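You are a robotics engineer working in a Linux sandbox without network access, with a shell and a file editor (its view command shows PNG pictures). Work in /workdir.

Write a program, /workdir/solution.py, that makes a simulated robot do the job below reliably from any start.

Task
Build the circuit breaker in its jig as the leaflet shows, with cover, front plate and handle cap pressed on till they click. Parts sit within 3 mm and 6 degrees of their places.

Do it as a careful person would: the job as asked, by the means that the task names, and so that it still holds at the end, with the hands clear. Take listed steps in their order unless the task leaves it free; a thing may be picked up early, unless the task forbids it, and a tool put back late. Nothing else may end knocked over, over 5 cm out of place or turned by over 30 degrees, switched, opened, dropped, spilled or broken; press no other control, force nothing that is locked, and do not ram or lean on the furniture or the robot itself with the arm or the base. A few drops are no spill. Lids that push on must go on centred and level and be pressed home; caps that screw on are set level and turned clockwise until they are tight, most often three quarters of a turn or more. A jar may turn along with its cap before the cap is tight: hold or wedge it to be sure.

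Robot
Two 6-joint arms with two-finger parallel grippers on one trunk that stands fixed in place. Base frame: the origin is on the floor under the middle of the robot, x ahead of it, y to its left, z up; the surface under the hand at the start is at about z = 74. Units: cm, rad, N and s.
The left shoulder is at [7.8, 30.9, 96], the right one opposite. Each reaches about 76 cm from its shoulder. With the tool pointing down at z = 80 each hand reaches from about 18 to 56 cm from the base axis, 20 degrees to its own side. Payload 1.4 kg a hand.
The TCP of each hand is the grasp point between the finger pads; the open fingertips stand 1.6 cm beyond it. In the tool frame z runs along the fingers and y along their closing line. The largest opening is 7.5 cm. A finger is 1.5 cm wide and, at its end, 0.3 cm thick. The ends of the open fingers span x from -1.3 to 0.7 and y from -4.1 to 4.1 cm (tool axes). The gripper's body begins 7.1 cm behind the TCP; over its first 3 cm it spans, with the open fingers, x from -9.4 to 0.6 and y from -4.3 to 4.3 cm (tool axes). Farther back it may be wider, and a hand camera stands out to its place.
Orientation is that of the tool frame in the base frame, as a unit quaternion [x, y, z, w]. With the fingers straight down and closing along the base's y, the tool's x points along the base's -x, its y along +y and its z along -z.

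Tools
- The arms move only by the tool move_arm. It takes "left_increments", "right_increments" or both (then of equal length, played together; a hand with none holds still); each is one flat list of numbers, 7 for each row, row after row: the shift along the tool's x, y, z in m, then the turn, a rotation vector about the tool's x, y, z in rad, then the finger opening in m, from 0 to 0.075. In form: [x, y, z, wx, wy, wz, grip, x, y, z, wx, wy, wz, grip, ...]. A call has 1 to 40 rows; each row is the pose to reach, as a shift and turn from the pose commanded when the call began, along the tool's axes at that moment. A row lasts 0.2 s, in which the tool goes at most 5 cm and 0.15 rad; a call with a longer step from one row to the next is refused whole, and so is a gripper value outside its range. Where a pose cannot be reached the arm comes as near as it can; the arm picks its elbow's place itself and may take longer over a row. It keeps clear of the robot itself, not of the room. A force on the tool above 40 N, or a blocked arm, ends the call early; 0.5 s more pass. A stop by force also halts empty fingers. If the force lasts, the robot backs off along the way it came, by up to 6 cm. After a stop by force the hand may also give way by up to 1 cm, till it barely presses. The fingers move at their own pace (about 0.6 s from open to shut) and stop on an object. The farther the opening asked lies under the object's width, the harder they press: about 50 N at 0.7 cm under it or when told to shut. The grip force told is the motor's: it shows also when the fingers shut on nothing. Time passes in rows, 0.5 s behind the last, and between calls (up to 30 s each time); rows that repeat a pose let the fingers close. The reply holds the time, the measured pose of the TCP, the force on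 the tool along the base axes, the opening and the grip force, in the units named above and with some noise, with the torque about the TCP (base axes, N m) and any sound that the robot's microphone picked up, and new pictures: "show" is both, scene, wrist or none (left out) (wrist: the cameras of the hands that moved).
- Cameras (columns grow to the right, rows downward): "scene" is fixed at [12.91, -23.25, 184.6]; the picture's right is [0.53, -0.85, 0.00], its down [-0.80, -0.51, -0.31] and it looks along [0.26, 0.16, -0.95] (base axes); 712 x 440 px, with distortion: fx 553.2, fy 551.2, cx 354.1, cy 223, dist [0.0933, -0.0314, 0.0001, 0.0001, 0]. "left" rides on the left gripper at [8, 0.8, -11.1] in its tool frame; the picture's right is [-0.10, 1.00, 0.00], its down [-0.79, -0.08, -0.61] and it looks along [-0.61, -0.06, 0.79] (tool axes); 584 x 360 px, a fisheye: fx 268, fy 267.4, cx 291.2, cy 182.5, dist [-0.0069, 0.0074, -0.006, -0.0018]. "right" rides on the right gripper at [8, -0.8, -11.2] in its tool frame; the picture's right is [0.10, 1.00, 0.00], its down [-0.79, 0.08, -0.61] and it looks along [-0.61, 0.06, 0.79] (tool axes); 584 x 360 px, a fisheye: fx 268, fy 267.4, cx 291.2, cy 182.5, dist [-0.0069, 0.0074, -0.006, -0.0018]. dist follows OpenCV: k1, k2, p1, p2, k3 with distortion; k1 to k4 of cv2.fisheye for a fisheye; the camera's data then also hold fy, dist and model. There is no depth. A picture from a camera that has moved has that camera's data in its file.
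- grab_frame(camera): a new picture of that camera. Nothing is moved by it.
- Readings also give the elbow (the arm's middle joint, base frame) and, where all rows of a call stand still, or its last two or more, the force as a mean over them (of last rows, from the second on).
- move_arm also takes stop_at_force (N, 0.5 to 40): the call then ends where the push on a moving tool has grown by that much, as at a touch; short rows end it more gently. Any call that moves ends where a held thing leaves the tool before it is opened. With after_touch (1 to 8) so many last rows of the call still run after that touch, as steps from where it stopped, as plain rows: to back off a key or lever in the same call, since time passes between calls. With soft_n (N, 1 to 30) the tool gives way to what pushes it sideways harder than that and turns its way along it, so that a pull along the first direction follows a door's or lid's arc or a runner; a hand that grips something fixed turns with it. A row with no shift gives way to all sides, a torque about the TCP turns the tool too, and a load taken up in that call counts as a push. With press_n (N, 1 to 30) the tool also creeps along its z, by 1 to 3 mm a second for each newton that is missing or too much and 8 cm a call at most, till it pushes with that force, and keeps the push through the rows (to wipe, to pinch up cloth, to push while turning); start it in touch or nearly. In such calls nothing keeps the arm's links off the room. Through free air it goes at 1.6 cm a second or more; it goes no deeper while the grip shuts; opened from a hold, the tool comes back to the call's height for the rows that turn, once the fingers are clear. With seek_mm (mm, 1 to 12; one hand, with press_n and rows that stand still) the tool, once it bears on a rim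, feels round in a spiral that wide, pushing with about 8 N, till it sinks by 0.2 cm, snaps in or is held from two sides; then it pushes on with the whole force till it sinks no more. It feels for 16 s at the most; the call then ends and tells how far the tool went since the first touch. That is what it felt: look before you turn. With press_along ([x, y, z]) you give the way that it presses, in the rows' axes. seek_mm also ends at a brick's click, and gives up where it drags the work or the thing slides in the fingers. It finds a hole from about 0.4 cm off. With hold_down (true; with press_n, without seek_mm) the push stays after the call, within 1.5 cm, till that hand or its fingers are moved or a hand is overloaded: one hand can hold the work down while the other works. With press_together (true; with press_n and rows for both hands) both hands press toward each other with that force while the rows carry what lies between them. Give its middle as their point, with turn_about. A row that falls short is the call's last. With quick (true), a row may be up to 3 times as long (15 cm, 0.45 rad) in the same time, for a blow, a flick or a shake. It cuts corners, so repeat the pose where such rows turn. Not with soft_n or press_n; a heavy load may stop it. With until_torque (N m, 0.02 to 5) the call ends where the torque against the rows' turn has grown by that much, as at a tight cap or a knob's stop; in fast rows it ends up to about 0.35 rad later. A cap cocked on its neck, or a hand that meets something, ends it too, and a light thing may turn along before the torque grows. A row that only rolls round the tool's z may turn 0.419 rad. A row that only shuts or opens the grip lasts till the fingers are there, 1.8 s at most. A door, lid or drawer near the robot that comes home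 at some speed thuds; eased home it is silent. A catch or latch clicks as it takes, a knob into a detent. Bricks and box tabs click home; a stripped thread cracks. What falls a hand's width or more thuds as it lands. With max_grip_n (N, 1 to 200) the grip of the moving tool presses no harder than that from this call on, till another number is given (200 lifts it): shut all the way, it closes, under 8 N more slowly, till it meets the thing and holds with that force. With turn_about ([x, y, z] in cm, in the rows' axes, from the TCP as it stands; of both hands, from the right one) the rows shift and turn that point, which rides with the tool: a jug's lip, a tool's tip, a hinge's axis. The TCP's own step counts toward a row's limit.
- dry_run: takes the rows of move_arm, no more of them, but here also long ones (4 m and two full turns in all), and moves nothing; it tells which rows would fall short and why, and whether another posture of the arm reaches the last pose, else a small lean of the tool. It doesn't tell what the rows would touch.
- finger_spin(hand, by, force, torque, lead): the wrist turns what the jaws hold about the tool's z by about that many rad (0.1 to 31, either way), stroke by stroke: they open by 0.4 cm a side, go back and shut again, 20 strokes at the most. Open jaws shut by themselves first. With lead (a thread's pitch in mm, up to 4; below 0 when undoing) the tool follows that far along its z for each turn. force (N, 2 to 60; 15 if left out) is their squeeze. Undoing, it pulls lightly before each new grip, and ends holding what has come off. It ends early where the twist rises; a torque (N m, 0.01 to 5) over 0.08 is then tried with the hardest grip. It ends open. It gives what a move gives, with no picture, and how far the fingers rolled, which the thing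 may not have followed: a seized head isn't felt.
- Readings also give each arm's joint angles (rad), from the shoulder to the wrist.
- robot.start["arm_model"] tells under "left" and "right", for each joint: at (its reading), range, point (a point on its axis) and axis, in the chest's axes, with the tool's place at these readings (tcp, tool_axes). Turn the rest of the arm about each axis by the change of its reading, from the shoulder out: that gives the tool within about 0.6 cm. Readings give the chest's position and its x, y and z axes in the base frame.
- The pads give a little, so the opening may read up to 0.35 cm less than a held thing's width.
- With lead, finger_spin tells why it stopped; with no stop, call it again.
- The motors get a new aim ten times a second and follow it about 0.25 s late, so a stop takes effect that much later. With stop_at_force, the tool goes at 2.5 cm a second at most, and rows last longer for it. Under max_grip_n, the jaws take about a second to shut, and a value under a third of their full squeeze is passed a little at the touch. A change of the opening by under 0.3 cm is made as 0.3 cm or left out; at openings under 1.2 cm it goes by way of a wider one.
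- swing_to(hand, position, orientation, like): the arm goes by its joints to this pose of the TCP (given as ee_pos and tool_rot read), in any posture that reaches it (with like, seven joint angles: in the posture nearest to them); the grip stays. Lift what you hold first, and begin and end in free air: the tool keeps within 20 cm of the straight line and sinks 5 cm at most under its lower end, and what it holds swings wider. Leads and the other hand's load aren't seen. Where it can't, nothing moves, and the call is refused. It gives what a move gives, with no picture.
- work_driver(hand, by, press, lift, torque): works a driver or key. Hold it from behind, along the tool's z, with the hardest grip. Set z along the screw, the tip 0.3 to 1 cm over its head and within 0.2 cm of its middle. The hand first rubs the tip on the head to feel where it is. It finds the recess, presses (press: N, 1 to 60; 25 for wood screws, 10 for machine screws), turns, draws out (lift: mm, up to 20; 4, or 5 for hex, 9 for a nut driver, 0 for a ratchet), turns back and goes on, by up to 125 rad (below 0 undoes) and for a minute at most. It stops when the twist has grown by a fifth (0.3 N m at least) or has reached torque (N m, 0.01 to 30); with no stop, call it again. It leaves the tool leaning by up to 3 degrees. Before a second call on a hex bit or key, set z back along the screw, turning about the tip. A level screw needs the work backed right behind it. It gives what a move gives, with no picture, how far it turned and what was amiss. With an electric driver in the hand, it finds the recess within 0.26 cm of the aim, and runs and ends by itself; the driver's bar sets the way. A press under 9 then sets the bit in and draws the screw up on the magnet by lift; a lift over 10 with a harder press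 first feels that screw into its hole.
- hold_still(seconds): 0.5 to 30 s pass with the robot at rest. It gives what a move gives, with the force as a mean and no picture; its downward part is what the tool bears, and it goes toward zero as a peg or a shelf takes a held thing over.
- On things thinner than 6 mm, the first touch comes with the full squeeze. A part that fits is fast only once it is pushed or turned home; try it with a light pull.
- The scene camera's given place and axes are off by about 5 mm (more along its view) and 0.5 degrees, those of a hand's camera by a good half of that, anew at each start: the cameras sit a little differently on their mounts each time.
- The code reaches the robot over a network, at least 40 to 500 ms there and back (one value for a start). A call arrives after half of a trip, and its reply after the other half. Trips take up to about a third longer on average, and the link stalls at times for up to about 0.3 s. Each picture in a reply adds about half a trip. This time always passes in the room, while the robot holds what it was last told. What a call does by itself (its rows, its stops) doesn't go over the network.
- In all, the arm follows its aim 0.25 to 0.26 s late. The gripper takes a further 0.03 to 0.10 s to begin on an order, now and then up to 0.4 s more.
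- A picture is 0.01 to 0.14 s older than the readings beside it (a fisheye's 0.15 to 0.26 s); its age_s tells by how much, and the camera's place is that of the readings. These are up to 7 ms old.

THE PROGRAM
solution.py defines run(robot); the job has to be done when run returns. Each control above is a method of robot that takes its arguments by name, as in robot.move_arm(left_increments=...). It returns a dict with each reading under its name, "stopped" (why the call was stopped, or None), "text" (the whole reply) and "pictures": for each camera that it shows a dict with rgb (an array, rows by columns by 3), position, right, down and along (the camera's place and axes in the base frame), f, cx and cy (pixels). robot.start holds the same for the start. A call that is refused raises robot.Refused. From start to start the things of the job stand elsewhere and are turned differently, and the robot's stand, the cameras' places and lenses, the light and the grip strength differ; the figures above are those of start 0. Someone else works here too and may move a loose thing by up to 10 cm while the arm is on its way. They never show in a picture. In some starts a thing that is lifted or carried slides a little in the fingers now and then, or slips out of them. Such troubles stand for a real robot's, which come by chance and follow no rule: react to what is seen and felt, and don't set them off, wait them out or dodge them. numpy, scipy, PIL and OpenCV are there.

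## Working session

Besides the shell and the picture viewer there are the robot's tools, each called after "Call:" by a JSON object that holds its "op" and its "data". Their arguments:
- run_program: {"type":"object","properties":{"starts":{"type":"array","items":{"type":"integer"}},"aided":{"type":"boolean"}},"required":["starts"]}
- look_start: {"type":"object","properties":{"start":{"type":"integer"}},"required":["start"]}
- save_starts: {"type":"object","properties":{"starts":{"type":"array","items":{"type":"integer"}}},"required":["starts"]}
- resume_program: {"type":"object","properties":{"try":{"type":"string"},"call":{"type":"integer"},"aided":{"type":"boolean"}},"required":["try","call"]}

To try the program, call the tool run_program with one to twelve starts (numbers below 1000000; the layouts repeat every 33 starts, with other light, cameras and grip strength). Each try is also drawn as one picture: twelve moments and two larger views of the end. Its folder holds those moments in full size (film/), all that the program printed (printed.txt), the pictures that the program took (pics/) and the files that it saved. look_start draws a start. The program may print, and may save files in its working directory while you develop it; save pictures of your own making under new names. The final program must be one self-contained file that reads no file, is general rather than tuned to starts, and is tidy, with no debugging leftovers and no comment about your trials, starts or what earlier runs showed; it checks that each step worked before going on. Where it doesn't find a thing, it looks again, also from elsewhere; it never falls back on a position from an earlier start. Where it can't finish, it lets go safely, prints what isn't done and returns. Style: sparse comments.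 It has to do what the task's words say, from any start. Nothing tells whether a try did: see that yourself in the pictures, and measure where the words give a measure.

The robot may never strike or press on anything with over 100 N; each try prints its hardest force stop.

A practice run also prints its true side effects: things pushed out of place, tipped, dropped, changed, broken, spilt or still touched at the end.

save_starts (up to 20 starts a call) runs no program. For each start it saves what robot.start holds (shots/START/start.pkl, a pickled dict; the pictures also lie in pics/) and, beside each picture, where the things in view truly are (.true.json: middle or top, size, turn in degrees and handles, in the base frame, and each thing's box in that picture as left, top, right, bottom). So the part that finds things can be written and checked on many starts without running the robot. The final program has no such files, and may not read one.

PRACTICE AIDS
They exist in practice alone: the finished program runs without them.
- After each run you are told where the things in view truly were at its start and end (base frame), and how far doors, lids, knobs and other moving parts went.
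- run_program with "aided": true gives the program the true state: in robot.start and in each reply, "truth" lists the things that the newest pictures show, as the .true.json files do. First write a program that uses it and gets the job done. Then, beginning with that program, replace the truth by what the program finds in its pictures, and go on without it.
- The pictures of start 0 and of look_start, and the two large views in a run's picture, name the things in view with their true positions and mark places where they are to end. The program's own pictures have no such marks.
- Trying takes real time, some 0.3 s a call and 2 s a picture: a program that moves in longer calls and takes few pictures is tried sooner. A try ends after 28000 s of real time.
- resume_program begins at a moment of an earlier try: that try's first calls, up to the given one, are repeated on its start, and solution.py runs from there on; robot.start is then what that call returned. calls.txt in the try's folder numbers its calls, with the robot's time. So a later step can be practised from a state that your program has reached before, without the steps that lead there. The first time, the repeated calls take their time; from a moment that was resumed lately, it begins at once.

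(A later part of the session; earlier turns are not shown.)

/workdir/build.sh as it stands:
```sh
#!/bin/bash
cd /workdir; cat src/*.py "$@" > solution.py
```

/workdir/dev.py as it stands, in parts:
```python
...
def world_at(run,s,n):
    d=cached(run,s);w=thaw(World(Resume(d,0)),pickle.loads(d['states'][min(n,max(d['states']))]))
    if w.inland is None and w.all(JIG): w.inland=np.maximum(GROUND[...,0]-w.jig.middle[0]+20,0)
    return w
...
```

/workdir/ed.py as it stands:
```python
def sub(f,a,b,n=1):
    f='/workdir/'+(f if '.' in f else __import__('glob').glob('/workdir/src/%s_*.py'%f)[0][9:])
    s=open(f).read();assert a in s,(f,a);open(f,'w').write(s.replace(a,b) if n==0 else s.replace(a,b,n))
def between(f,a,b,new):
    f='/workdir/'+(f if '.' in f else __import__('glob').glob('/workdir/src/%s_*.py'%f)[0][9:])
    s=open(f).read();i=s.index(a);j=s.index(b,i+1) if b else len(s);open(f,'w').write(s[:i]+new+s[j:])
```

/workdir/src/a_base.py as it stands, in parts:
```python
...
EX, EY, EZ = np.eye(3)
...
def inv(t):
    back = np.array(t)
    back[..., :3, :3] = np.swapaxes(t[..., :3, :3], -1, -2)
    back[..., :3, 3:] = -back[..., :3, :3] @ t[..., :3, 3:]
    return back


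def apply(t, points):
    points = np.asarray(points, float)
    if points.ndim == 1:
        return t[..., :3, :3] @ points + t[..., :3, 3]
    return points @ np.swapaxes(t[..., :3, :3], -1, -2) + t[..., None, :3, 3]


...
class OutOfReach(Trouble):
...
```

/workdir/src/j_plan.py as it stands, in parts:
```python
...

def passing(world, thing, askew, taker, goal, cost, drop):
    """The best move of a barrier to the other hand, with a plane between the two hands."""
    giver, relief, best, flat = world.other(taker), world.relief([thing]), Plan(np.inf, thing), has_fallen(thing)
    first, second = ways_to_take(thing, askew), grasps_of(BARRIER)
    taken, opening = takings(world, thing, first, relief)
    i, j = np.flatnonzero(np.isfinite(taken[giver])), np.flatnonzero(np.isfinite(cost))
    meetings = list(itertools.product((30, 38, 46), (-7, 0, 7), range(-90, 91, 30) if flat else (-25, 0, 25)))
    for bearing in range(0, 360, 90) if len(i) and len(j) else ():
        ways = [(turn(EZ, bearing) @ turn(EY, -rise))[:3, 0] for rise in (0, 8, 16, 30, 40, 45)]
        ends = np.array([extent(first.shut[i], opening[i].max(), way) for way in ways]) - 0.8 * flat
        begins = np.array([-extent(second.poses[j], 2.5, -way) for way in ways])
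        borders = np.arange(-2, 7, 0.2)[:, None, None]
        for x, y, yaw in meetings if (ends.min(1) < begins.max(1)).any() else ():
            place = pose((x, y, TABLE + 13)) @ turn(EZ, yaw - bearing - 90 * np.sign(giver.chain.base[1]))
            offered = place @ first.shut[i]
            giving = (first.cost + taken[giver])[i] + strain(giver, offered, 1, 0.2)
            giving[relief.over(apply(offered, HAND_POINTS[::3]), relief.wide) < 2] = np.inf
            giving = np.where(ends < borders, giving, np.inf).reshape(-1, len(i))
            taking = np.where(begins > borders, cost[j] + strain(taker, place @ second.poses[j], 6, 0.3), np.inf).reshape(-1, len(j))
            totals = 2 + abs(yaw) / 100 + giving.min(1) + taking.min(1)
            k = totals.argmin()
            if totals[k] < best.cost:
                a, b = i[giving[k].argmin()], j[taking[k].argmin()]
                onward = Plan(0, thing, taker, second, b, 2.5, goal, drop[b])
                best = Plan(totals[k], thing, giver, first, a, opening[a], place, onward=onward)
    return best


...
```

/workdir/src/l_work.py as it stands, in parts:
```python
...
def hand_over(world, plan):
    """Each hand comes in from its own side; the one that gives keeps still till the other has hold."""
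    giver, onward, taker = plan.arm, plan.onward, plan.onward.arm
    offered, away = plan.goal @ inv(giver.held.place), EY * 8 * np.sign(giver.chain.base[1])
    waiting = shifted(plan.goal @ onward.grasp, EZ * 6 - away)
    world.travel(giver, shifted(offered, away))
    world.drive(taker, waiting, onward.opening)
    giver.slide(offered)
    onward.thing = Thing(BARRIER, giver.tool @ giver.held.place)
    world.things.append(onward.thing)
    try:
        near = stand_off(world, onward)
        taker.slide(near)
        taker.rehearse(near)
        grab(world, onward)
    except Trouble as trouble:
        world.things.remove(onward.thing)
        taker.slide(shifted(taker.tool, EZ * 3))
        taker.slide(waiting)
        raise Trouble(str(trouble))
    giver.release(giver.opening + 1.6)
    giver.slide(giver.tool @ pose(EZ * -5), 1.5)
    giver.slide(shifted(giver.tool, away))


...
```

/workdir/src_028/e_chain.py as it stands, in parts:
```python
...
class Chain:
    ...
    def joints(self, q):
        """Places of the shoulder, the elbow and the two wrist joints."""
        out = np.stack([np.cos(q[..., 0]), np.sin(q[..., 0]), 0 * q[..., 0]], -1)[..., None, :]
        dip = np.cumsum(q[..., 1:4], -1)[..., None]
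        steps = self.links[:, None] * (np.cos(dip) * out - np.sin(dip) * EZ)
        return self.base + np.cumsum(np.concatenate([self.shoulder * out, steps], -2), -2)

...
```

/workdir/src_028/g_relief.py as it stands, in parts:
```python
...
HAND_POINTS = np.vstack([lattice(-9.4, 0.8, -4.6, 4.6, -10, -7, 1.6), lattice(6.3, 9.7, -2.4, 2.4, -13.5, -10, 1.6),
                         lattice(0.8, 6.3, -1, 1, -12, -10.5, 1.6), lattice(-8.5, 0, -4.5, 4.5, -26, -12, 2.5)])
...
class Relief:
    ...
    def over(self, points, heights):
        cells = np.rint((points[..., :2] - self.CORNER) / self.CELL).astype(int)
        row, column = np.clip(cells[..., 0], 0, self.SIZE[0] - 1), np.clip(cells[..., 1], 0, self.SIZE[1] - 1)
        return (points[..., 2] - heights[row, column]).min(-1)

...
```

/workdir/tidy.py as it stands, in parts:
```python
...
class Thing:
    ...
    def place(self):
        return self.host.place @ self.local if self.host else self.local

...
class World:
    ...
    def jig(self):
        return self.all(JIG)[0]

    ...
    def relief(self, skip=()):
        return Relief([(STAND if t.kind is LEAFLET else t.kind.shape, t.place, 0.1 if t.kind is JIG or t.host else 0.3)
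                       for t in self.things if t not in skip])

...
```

```bash
cd /workdir && cat src/g_relief.py | sed -n 45,82p; ./py <<'E' | cut -c1-250
raw(28,122,622,636)
E
```

```text
        """How far the hand could sink from each of these poses."""
        if tools.ndim > 2 and len(tools) > 100:
            return np.concatenate([self.gap(tools[k:k + 100], opening[k:k + 100] if np.ndim(opening) else opening)
                                   for k in range(0, len(tools), 100)])
        return np.minimum(self.over(apply(tools, finger_points(opening)), self.fine),
                          self.over(apply(tools, HAND_POINTS), self.wide) - 0.6)

    def holding(self, tools, width):
        """The same for fingers that hold a part and have to let go of it."""
        return np.minimum(self.gap(tools, np.maximum(width - 0.2, 0)), self.gap(tools, width + 0.5))

    def air(self, arm, tools):
        """The same, with a wide berth and with what the hand holds."""
        points = [HAND_POINTS, finger_points(max(arm.opening, arm.grip))[::5]]
        if arm.held:
            points.append(apply(arm.held.place, arm.held.kind.shape.marks[::4]))
        return self.over(apply(tools, np.vstack(points)), self.wide)

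    def headroom(self, arm, tool):
        """How far over a pose a stroke has to begin."""
        return max(0.5 - self.air(arm, np.array([tool, arm.true(arm.aim(tool) - RUN_UP * (1, 0, 0, 0, 1, 1))])).min(), 1.5)


def route(arm, goal, relief):
    """A path of joint readings to a pose: up, across and down; drawn in on the way where need be."""
    start, chain = arm.tool, arm.chain
    for least, drawn_in, rise in itertools.product((-0.1, -9), (False, True), (0, 1.5, 3, 5, 7, 10, 13, 17)):
        level = max(start[2, 3], goal[2, 3]) + rise
        for low in (True, False):
            tops = [shifted(t, EZ * (rise if low else level - t[2, 3])) for t in (start, goal)]
            stops = [arm.aim(t) for t in tops]
            if drawn_in:
                stops[1:1] = [chain.inverse(shifted(turn(EZ, np.degrees(q[0])) @ shifted(DOWN, (28, 0, 0)),
                                                    (*chain.base[:2], 100))) for q in stops]
            across = np.vstack([np.linspace(a, b, int(np.abs(a - b).max() * 40) + 2) for a, b in zip(stops, stops[1:])])
            if chain.room(across).min() > least and relief.air(arm, arm.true(chain.within(across))).min() > 1.5:
                return chain.within(np.vstack([arm.line(start, tops[0]), across, arm.line(tops[1], goal)]))
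    raise OutOfReach('no free way for the %s hand' % arm.side)
622 r 4 q [-0.03 -0.92  1.68  0.91 -0.01  1.58] room 0.48 miss [ 0.43 -0.04  1.63] F [-3.2 -1.4  9.5] 7.47   
623 r 2 q [-0.03 -0.92  1.68  0.88 -0.01  1.58] room 0.48 miss [ 1.16 -0.05  1.47] F [-3.2  0.7  9. ] 5.52   
624 r 30 q [ 0.64 -0.98  2.25 -1.27  0.13  0.01] room 0.01 miss [0.49 0.1  3.79] F [-12.   -6.9  29.5] 5.52   
625 r 8 q [ 0.64 -0.97  2.24 -1.28  0.13  0.01] room 0.01 miss [0.48 0.47 3.9 ] F [-11.1  -6.4  31.1] 5.52   
626 r 8 q [ 0.64 -0.98  2.25 -1.28  0.13  0.02] room 0.01 miss [0.34 0.33 3.82] F [-11.2  -6.5  29.9] 5.52   
627 r 21 q [ 0.61 -0.89  0.95  1.38 -0.02  0.04] room 0.01 miss [0.13 0.04 0.38] F [0.9 0.8 0. ] 5.52   
629 r 12 q [ 0.58 -0.77  0.88  1.43 -0.18 -1.04] room 0.35 miss [0.   0.01 0.32] F [-3.5 -1.5 -1. ] 5.52   
631 r 20 q [ 0.62 -0.69  0.74  1.49  0.12  1.09] room 0.28 miss [ 0.03 -0.11  0.2 ] F [-3.8 -3.3 -0.6] 5.52   
633 r 22 q [ 0.65 -0.97  2.24 -1.28  0.13  0.  ] room 0.01 miss [0.63 0.36 3.85] F [-9.7 -6.1 27.4] 5.5   
634 r 8 q [ 0.64 -0.98  2.25 -1.28  0.12  0.02] room 0.01 miss [0.25 0.32 3.84] F [-9.9 -4.8 26.7] 5.5   
635 r 8 q [ 0.65 -0.98  2.25 -1.28  0.14  0.01] room 0.01 miss [0.4  0.29 3.77] F [-12.3  -7.   31.4] 5.5   
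636 r 21 q [ 0.6  -0.89  0.94  1.39 -0.02  0.03] room 0.01 miss [0.28 0.   0.81] F [-0.2 -0.5  0.7] 5.5   
```

```bash
cd /workdir && sed -n 1,44p src/g_relief.py; cat src/e_chain.py | sed -n 1,50p; ./py <<'E' | cut -c1-250
w=world_at(28,122,625);a=w.arms[1]
print(a.chain.joints(a.q),a.tool,w.jig.place[:3,3])
print(apply(a.tool,HAND_POINTS).min(0),apply(a.tool,HAND_POINTS).max(0))
r=w.relief();print(r.over(apply(a.tool,HAND_POINTS),r.wide),r.over(apply(a.tool,HAND_POINTS),r.fine))
E
ls runs/028_start122/film | head -20
```

```text
# ---------------------------------------------------------------- free room

def lattice(x0, x1, y0, y1, z0, z1, step):
    ticks = [np.linspace(a, b, int((b - a) / step + 0.9) + 1) for a, b in ((x0, x1), (y0, y1), (z0, z1))]
    points = np.array(list(itertools.product(*ticks)))
    return points[((points == (x0, y0, z0)) | (points == (x1, y1, z1))).any(1)]


FINGER_POINTS = np.array([(x, y, z) for z in np.r_[1.63:0:-0.2, -0.1:-1.5:-0.3, -2:-6.2:-0.7] for near, far, inner, outer in [finger_at(z)]
                          for x in np.linspace(far - 0.2, near, int((near - far) / 0.3) + 2) for y in (inner, outer)])
HAND_POINTS = np.vstack([lattice(-9.4, 0.8, -4.6, 4.6, -10, -7, 1.6), lattice(6.3, 9.7, -2.4, 2.4, -13.5, -10, 1.6),
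                         lattice(0.8, 6.3, -1, 1, -12, -10.5, 1.6), lattice(-8.5, 0, -4.5, 4.5, -26, -12, 2.5)])
TRUNK = [v for _, v in [box('black', 0, 16.3, -43, 43, 0, 87)] + mirrored([peg('black', (6, 30, 0), 9, 101)])]


def finger_points(opening):
    half = FINGER_POINTS + np.multiply.outer(opening, EY / 2)[..., None, :]
    return np.concatenate([half, half * (1, -1, 1)], -2)


class Relief:
    """The height of whatever stands over each spot of the table, each thing grown by its margin."""

    CELL, CORNER, SIZE = 0.1, np.array([0.0, -90.0]), (1100, 1800)

    def __init__(self, things):
        self.fine = np.full(self.SIZE, TABLE, np.float32)
        solids = [(v, 0) for v in TRUNK] + [(apply(place, v) + EZ * margin * (margin > self.CELL), margin)
                                            for shape, place, margin in things for v in shape.solids]
        for v, margin in sorted(solids, key=lambda s: s[0][:, 2].max()):
            hull = cv2.convexHull(((v[:, :2] - self.CORNER)[:, ::-1] * 16 / self.CELL).astype(np.int32))
            cv2.fillConvexPoly(self.fine, hull, float(v[:, 2].max()), shift=4)
            if margin >= self.CELL:
                cv2.polylines(self.fine, [hull], True, float(v[:, 2].max()), int(2 * margin / self.CELL), shift=4)
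        self.wide = cv2.dilate(self.fine, np.ones((21, 21), np.uint8))

    def over(self, points, heights):
        cells = np.rint((points[..., :2] - self.CORNER) / self.CELL).astype(int)
        row, column = np.clip(cells[..., 0], 0, self.SIZE[0] - 1), np.clip(cells[..., 1], 0, self.SIZE[1] - 1)
        return (points[..., 2] - heights[row, column]).min(-1)

    def gap(self, tools, opening):


# ---------------------------------------------------------------- arm kinematics

class Chain:
    """Closed-form kinematics of one arm; the methods take stacks of poses or of joint angles."""

    def __init__(self, start, side):
        model = start['arm_model'][side]
        joints = [0, 1, 3, 4, 5, 6]
        point = np.array(model['point'])[joints] + start['chest position']
        axis = np.array(model['axis'])[joints]
        tool = pose(np.array(model['tcp']) + start['chest position'],
                    Rotation.from_matrix(np.array(model['tool_axes']).T).as_matrix())
        wrist = point[5] + axis[5] * ((point[4] - point[5]) @ axis[5])
        self.base = np.r_[point[0, :2], point[1, 2]]
        self.shoulder = norm(point[1] - self.base)
        self.links = np.linalg.norm(np.diff(np.vstack([point[1:4], wrist]), axis=0), axis=1)
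        self.wrist = apply(inv(tool), wrist)
        q = self.inverse(tool)
        sense = np.sign((self.axes(q) * axis).sum(1))[:, None]
        self.limits = q[:, None] + np.sort(sense * (np.array(model['range']) - np.array(model['at'])[:, None])[joints])

    def inverse(self, t):
        x, z = t[..., :3, 0], t[..., :3, 2]
        w = t[..., :3, 3] + t[..., :3, :3] @ self.wrist - self.base
        swing = np.arctan2(w[..., 1], w[..., 0])
        out = np.stack([np.cos(swing), np.sin(swing), 0 * swing], -1)
        side = np.cross(EZ, out)
        dip = np.arctan2(-z[..., 2], (z * out).sum(-1))
        hinge = -np.sin(dip)[..., None] * out - np.cos(dip)[..., None] * EZ
        a, b, c = self.links
        r = np.hypot(w[..., 0], w[..., 1]) - self.shoulder - c * np.cos(dip)
        h = w[..., 2] + c * np.sin(dip)
        fold = (r * r + h * h - a * a - b * b) / (2 * a * b)
        elbow = np.arccos(np.clip(fold, -1, 1))
        lift = -np.arctan2(h, r) - np.arctan2(b * np.sin(elbow), a + b * np.cos(elbow))
        return np.stack([swing, lift, elbow, dip - lift - elbow, -np.arcsin(np.clip((z * side).sum(-1), -1, 1)),
                         np.arctan2((np.cross(hinge, x) * z).sum(-1), (hinge * x).sum(-1))], -1)

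    def room(self, q):
        """The least angle left to a joint's end or to the stretched arm; below 0 out of reach."""
        return np.minimum(np.minimum(q - self.limits[:, 0], self.limits[:, 1] - q).min(-1), q[..., 2] - 0.3)

    def within(self, q):
        return np.maximum(np.clip(q, self.limits[:, 0] + 0.01, self.limits[:, 1] - 0.01), (-9, -9, 0.12, -9, -9, -9))

    def joints(self, q):
        """Places of the shoulder, the elbow and the two wrist joints."""
        out = np.stack([np.cos(q[..., 0]), np.sin(q[..., 0]), 0 * q[..., 0]], -1)[..., None, :]
[[  7.6  -28.81  96.  ]
 [ 19.47 -19.91 117.83]
 [ 25.54 -15.35  93.77]
 [ 31.45 -10.92  93.86]] [[ 0.04 -0.5   0.87 44.99]
 [ 0.03  0.87  0.5  -1.43]
 [-1.    0.    0.05 90.95]
 [ 0.    0.    0.    1.  ]] [40.16 -9.15 74.  ]
[ 19.88 -18.53  80.57] [41.27 -0.92 99.99]
-1.251271803599849 -1.031270582896724
00_0s.png
01_44s.png
02_138s.png
03_201s.png
04_291s.png
05_458s.png
06_647s.png
07_998s.png
08_1174s.png
09_1374s.png
10_1690s.png
11_1909s.png
```

```bash
cd /workdir && cat > e1.py <<'E'
from ed import *
sub('j',"""            giving[relief.over(apply(offered, HAND_POINTS[::3]), relief.wide) < 2] = np.inf
""","""            for share in (0, 0.5, 1):
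                giving[relief.over(apply(offered, HAND_POINTS[::3]) + share * retreat(giver), relief.wide) < 2] = np.inf
""")
sub('j',"""def passing(world""",'''def retreat(arm):
    return EY * 8 * np.sign(arm.chain.base[1])


def passing(world''')
sub('l',"offered, away = plan.goal @ inv(giver.held.place), EY * 8 * np.sign(giver.chain.base[1])","offered, away = plan.goal @ inv(giver.held.place), retreat(giver)")
sub('g',"""    start, chain = arm.tool, arm.chain
""","""    start, chain = arm.tool, arm.chain
    if relief.over(apply(goal, HAND_POINTS), relief.fine) < 0:
        raise OutOfReach('no room for the %s hand' % arm.side)
""")
E
python3 e1.py; awk '$1>=765 && $1<=880' runs/028_start131/say.txt | grep -v "still\|rehearsed\|MARK" | cut -c1-130 | sed 's/  */ /g;s/False//;s/through//;s/drop.*//' | awk '{printf "%s%s", $0, (/aim|barrier/?"\n":" | ")}' | cut -c1-260 | head -40
```

```text
769 at [-0.12 0.09 -0.06] [0.22 0.19 0.25] [-0.2 0.3 0.7] | 770 grip 0.41 of 0.28 | 780 jig 0.95 241 [-0.16 -0.64 0.36] [ 0.18 -0.11 -0.7 ] | 782 jig 0.87 618 [-0.03 0.06 0.07] [-0.33 -0.01 -0.24] | 782 side 0.62 [-0.05 0. 0.05] [0. 0.5 0. ] | 783 peck [0.41 0
785 jig 0.98 227 [-0.04 -0.34 0.27] [ 0.15 -0.02 -0.39] | 786 jig 0.88 618 [-0.02 0.08 0.08] [-0.27 -0.01 -0.25] | 786 side 0.69 [-0.1 0. 0.1] [ 0. -1.5 0. ] | 787 peck [0.28 0.06 2.33] [ 0.16 -0.31 0.34] 1.41 [0.5 0.5 1.1]  | 787 aim [-0. -0.]  0.00 
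789 jig 0.87 620 [-0.03 0.09 0.09] [-0.4 -0.03 -0.23] | 789 side 0.69 [-0.1 0. 0.15] [ 0. -0.5 0. ] | 790 peck [ 0.31 -0.09 2.31] [ 0.1 -0.2 0.19] 1.41 [-2.1 -0.9 2.1]  | 790 aim [-0. -0.]  0.00 
792 jig 0.87 620 [-0.03 0.08 0.08] [-0.41 -0.01 -0.22] | 792 side 0.70 [-0.05 0. 0.05] [ 0. -2. 0.] | 793 peck [0.11 0.14 2.33] [ 0.41 -0.3 0.07] 1.41 [0.2 0.4 0.8]  | 793 aim [-0. -0.]  0.00 
795 jig 0.90 237 [-0.05 -0.19 0.27] [ 0.13 -0.06 -0.29] | 796 jig 0.88 621 [-0.02 0.08 0.08] [-0.41 -0.01 -0.23] | 796 side 0.71 [0. 0. 0.] [0. 0.5 0. ] | 797 peck [0.15 0.12 2.34] [ 0.44 -0.45 0.2 ] 1.41 [0.4 1.4 1.8]  | 797 aim [-0. -0.]  0.00 
799 jig 0.87 621 [0.01 0.07 0.08] [-0.39 -0.03 -0.25] | 799 side 0.70 [-0.05 0. 0.05] [0. 0. 0.] | 800 peck [0.12 0.03 2.4 ] [ 0.34 -0.3 0.16] 1.41 [0.1 0.8 1.4]  | 800 aim [-0.04 -0. ]  0.00 
802 jig 0.87 622 [0.01 0.07 0.08] [-0.39 -0.02 -0.24] | 802 side 0.70 [0. 0. 0.05] [0. 1. 0.] | 803 peck [0.2 0.02 2.47] [ 0.28 -0.34 0.01] 1.41 [0.7 1.1 0.7]  | 803 aim [-0.08 -0. ]  0.00 
805 jig 0.96 217 [-0.02 -0.16 0.22] [ 0.13 -0.03 -0.22] | 806 jig 0.86 622 [0.02 0.08 0.09] [-0.39 -0.01 -0.24] | 806 side 0.76 [-0.05 0. 0.05] [0. 1. 0.] | 807 peck [0.02 0.08 2.36] [ 0.26 -0.32 0.27] 1.41 [-0.8 -0.7 1.2]  | 807 aim [-0.08 -0. ]  0.00 
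809 jig 0.87 622 [0.03 0.1 0.08] [-0.37 0. -0.21] | 809 side 0.74 [-0.05 0. 0.1 ] [ 0. -0.5 0. ] | 810 peck [-0. -0.06 2.16] [ 0.35 -0.37 0.06] 1.41 [-0.3 -0.4 0.3]  | 810 aim [-0.08 -0.04]  0.00 
812 jig 0.86 623 [0.03 0.12 0.12] [-0.37 -0.02 -0.2 ] | 812 side 0.69 [-0.1 0. -0.2] [0. 1. 0.] | 813 peck [ 0.01 -0.02 2.36] [ 0.31 -0.47 0.16] 1.41 [0.2 0.3 1.6]  | 813 aim [-0.08 -0. ]  0.00 
815 jig 0.94 220 [-0.02 -0.06 0.19] [ 0.1 0. -0.17] | 816 jig 0.86 623 [0.02 0.12 0.11] [-0.38 -0.01 -0.2 ] | 816 side 0.76 [0. 0. 0.05] [0. 0.5 0. ] | 817 peck [0.14 0.06 2.43] [ 0.33 -0.49 0.09] 1.41 [0.5 0.2 0.2]  | 817 aim [-0.16 -0. ]  0.00 
819 jig 0.87 624 [0.03 0.14 0.13] [-0.38 -0. -0.19] | 819 side 0.80 [-0.05 0. -0.1 ] [0. 0.5 0. ] | 820 peck [-0.08 -0.11 2.27] [ 0.08 -0.24 0.36] 1.41 [0.7 0. 1. ]  | 820 aim [-0.2 -0. ]  0.00 
822 jig 0.87 623 [0.03 0.14 0.13] [-0.38 -0.02 -0.16] | 822 side 0.76 [ 0.01 0. -0.25] [ 0. -1.5 0. ] | 823 peck [0.02 0.05 2.42] [ 0.18 -0.35 0.4 ] 1.41 [0.6 0.1 1.8]  | 823 aim [ 0.04 -0.08]  0.00 
825 jig 0.96 232 [-0.05 -0.21 0.23] [ 0.11 -0.04 -0.3 ] | 826 jig 0.87 624 [0.06 0.14 0.11] [-0.37 -0.02 -0.15] | 826 side 0.72 [ 0.05 0. -0.1 ] [ 0. -0.5 0. ] | 827 peck [0.09 0.09 2.43] [ 0.35 -0.49 0.37] 1.41 [-0.8 -0.4 0.4]  | 827 aim [-0.2 0.04]  0.00 
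829 jig 0.87 624 [0.06 0.14 0.11] [-0.33 -0.01 -0.16] | 829 side 0.78 [-0. 0. -0.15] [0. 0.5 0. ] | 830 peck [0.05 0.13 2.34] [ 0.14 -0.48 0.02] 1.41 [-0.1 1.1 1. ]  | 830 aim [-0.24 -0. ]  0.00 
832 jig 0.87 625 [0.07 0.15 0.11] [-0.34 -0.01 -0.16] | 832 side 0.76 [0.05 0. 0. ] [ 0. -1.5 0. ] | 833 peck [ 0.04 -0.02 2.49] [ 0.13 -0.33 0.02] 1.41 [-0.5 0.6 1.7]  | 833 aim [-0.24 -0. ]  0.00 
835 jig 0.93 211 [-0.04 -0.01 0.19] [ 0.12 0.02 -0.14] | 836 jig 0.87 625 [0.07 0.16 0.12] [-0.32 -0. -0.14] | 836 side 0.80 [ 0. 0. -0.25] [ 0. -0.5 0. ] | 837 peck [ 0.1 -0.05 2.44] [ 0.12 -0.52 0.21] 1.41 [0.1 0.5 1.4]  | 837 aim [-0. -0.16]  0.00 
839 jig 0.87 625 [0.07 0.17 0.12] [-0.31 0.02 -0.13] | 839 side 0.78 [ 0.1 0. -0.3] [0. 0. 0.] | 840 peck [ 0.04 -0.02 2.3 ] [ 0.43 -0.51 0.09] 1.41 [0.1 0.5 1.4]  | 840 aim [-0. -0.12]  0.00 
842 jig 0.87 628 [0.04 0.19 0.08] [-0.31 0.01 -0.13] | 842 side 0.77 [ 0.1 0. -0.1] [0. 0.5 0. ] | 843 peck [0.05 0.12 2.22] [ 0.25 -0.25 0.26] 1.41 [-0.2 -0.8 1.3]  | 843 aim [-0.28 0.04]  0.00 
845 jig 0.96 217 [-0.06 -0.12 0.24] [ 0.09 -0.03 -0.2 ] | 846 jig 0.87 625 [0.03 0.17 0.08] [-0.32 0.01 -0.13] | 846 side 0.79 [ 0.1 0. -0.05] [0. 1. 0.] | 847 peck [-0.12 -0.02 2.27] [ 0.01 -0.14 0.27] 1.41 [-0.6 0. 1.2]  | 847 aim [-0.28 -0. ]  0.00 
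849 jig 0.87 629 [0.04 0.2 0.09] [-0.33 -0.01 -0.11] | 849 side 0.77 [0. 0. 0.] [0. 0.5 0. ] | 850 peck [0.04 0.09 2.35] [ 0.15 -0.35 0.21] 1.41 [1.4 1.2 1.3]  | 850 aim [-0.12 -0.04]  0.00 
852 jig 0.88 629 [0.04 0.2 0.09] [-0.33 -0. -0.1 ] | 852 side 0.78 [ 0.1 0. -0.15] [0. 0. 0.] | 853 peck [0.05 0.1 2.22] [0.09 0.01 0.06] 1.41 [-1.4 -0.5 0.1]  | 853 aim [-0. -0.12]  0.00 
855 jig 0.96 237 [-0.13 -0.23 0.3 ] [ 0.12 -0.05 -0.39] | 856 jig 0.87 627 [0.04 0.18 0.08] [-0.32 -0. -0.11] | 856 side 0.73 [ 0.1 0. -0.05] [ 0. -0.5 0. ] | 857 peck [-0.03 0.06 2.16] [ 0.31 -0.33 0.24] 1.41 [1.2 0.6 0.6]  | 857 aim [-0.08 0.32]  0.00 
859 jig 0.87 629 [0.05 0.18 0.09] [-0.34 -0. -0.11] | 859 side 0.67 [ 0.05 0. -0.2 ] [0. 0. 0.] | 860 peck [-0.05 0.02 2.23] [ 0.28 -0.24 0.24] 1.41 [2. 0.3 0.6]  | 860 aim [-0.04 -0.24]  0.00 
860 TROUBLE the phase barrier does not go in
860 phase barrier [10.03 1.7 1.31] phas [53. 30.] Ly40/40>[38. 7.]=12.2 then phas [38. 7.] Ry45/45=0.0
866 jig 0.86 212 [-0.04 -0.38 0.24] [ 0.13 -0.02 -0.47] | 868 jig 0.88 616 [-0.02 0.02 0.06] [-0.35 -0.02 -0.24] | 868 side 0.69 [ 0.05 0. -0. ] [0. 2. 0.] | 869 peck [0.51 0.33 1.98] [ 0.93 -0.95 0.31] 1.41 [-0.1 1.5 2.4]  | 869 aim [-0. -0.]  0.00 
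871 jig 0.96 142 [0.14 0.01 0.07] [-0.26 -0.06 -0.59] | 872 jig 0.86 619 [-0.01 0.05 0.07] [-0.33 -0.02 -0.29] | 872 side 0.79 [-0.21 0. 0.19] [ 0. -3. 0.] | 873 peck [ 0.26 -0.07 2.19] [ 0.09 -0.86 0.19] 1.41 [1.7 1.8 4. ]  | 873 aim [-0. -0.]  0.00 
875 jig 0.86 619 [-0.02 0.08 0.1 ] [-0.35 -0.01 -0.22] | 875 side 0.75 [ 0.43 0. -0.57] [0. 2.5 0. ] | 876 peck [0.26 0.02 1.91] [ 0.32 -0.91 -0.02] 1.41 [0.7 1.1 1.6]  | 877 peck [0.49 0.19 1.63] [ 0.58 -1.57 0.22] 0.26 [0.5 0.7 5.9]  | 877 aim [-0. -0.]  0.0
879 jig 0.87 619 [-0.01 0.07 0.09] [-0.31 0. -0.21] | 879 side 0.75 [-0.42 0. 0.64] [ 0. -1.5 0. ] | 880 peck [0.17 0.1 2.27] [ 0.35 -0.72 0.17] 1.41 [1.7 1. 2.9]  | 880 aim [-0. -0.]  0.00 
```

```bash
cd /workdir && grep -n "def retreat\|no room for\|overshoot\|lag +=" src/*.py | cut -c1-120; python3 final.py; python3 t6.py 23 9 | cut -c1-700; rm -f resume.txt; ./build.sh devlog.py; cp -r src src_029
```

```text
src/f_arm.py:17:        self.errors, self.trim, self.overshoot, self.grip = np.zeros(22), np.zeros(3), 0.15, OPEN
src/g_relief.py:72:        raise OutOfReach('no room for the %s hand' % arm.side)
src/j_plan.py:303:def retreat(arm):
src/l_work.py:59:    plan.grasp = plan.grasp @ pose(EZ * -arm.overshoot * lean)
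src/l_work.py:61:    arm.overshoot = np.clip(arm.overshoot + 0.6 * lean * (inv(plan.shut) - arm.held.place)[2, 3], 0, 0.
src/l_work.py:222:        lag += 0.25 * (np.clip(miss, -0.15, 0.15) - lag) * (1, 1, 0)
unused in lying {'rest'}
undefined set()
lines 2636 longest 141
23 [40. -9.] 45 s fixe Lx0/0>fi=3.2 Rx10/10=1.6 Ly10/10>fi=3.1 Rx10/10=1.4 Lx0/0>fi=3.2 Rx0/0=1.6 | spli Ry0/0=0.6 Lx20/20d0.3=2.7 Rx20/20d0.4=3.3 | trip Ry10/10d0.0=0.8 Ry0/0d1.0=2.5 Ry0/0d1.0=2.6 | cont Rx10/10=1.9 | togg Ry20/20d0.0=1.3 | cove Rx0/0=1.7 | alar Ry0/0>al=2.8 Rx0/0d0.1=1.3 | shun Rx0/0d0.1=1.5 | fron Rx0/0=1.2 | hand Lx20/20=2.5 | phas Ry40/40=3.7 Ly35/35=3.1 Ly0/0=0.6 Ly10/10=0.7
9 [45. -5.] 48 s fixe Lx0/0>fi=3.6 Rx20/20=2.1 Ly20/20>fi=4.7 Rx20/20=2.6 Rx40/40>fi=5.5 Rx10/10=1.8 | spli Ry20/20=1.3 Lx10/10d0.3=3.0 Ly0/0>sp=3.8 Rx10/10d0.1=2.4 | trip Ry0/0=0.7 Ry10/10d1.0=2.6 Rx0/0=2.7 | cont Rx0/0=2.2 | togg Ly0/0>to=2.8 Ry20/20=1.3 | cove Rx10/10=1.7 | alar Ry0/0>al=3.2 Rx10/10d0.2=1.8 | shun Rx35/35>sh=3.7 Rx0/0d0.3=1.4 | fron Rx0/0=1.8 | hand Ly40/36>ha=3.8 Rx10/10=1.1 | phas Ly40/40=5.3 Ly40/40=3.5 Ly0/0=0.6 Ly10/10=0.7
```

```bash
cd /workdir && diff -rq src src_029; cat src/*.py devlog.py | cmp - solution.py && echo built; ls resume.txt 2>/dev/null; df -h . | tail -1
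```

```text
built
/dev/vda        252G   21G   61G  26% /
```

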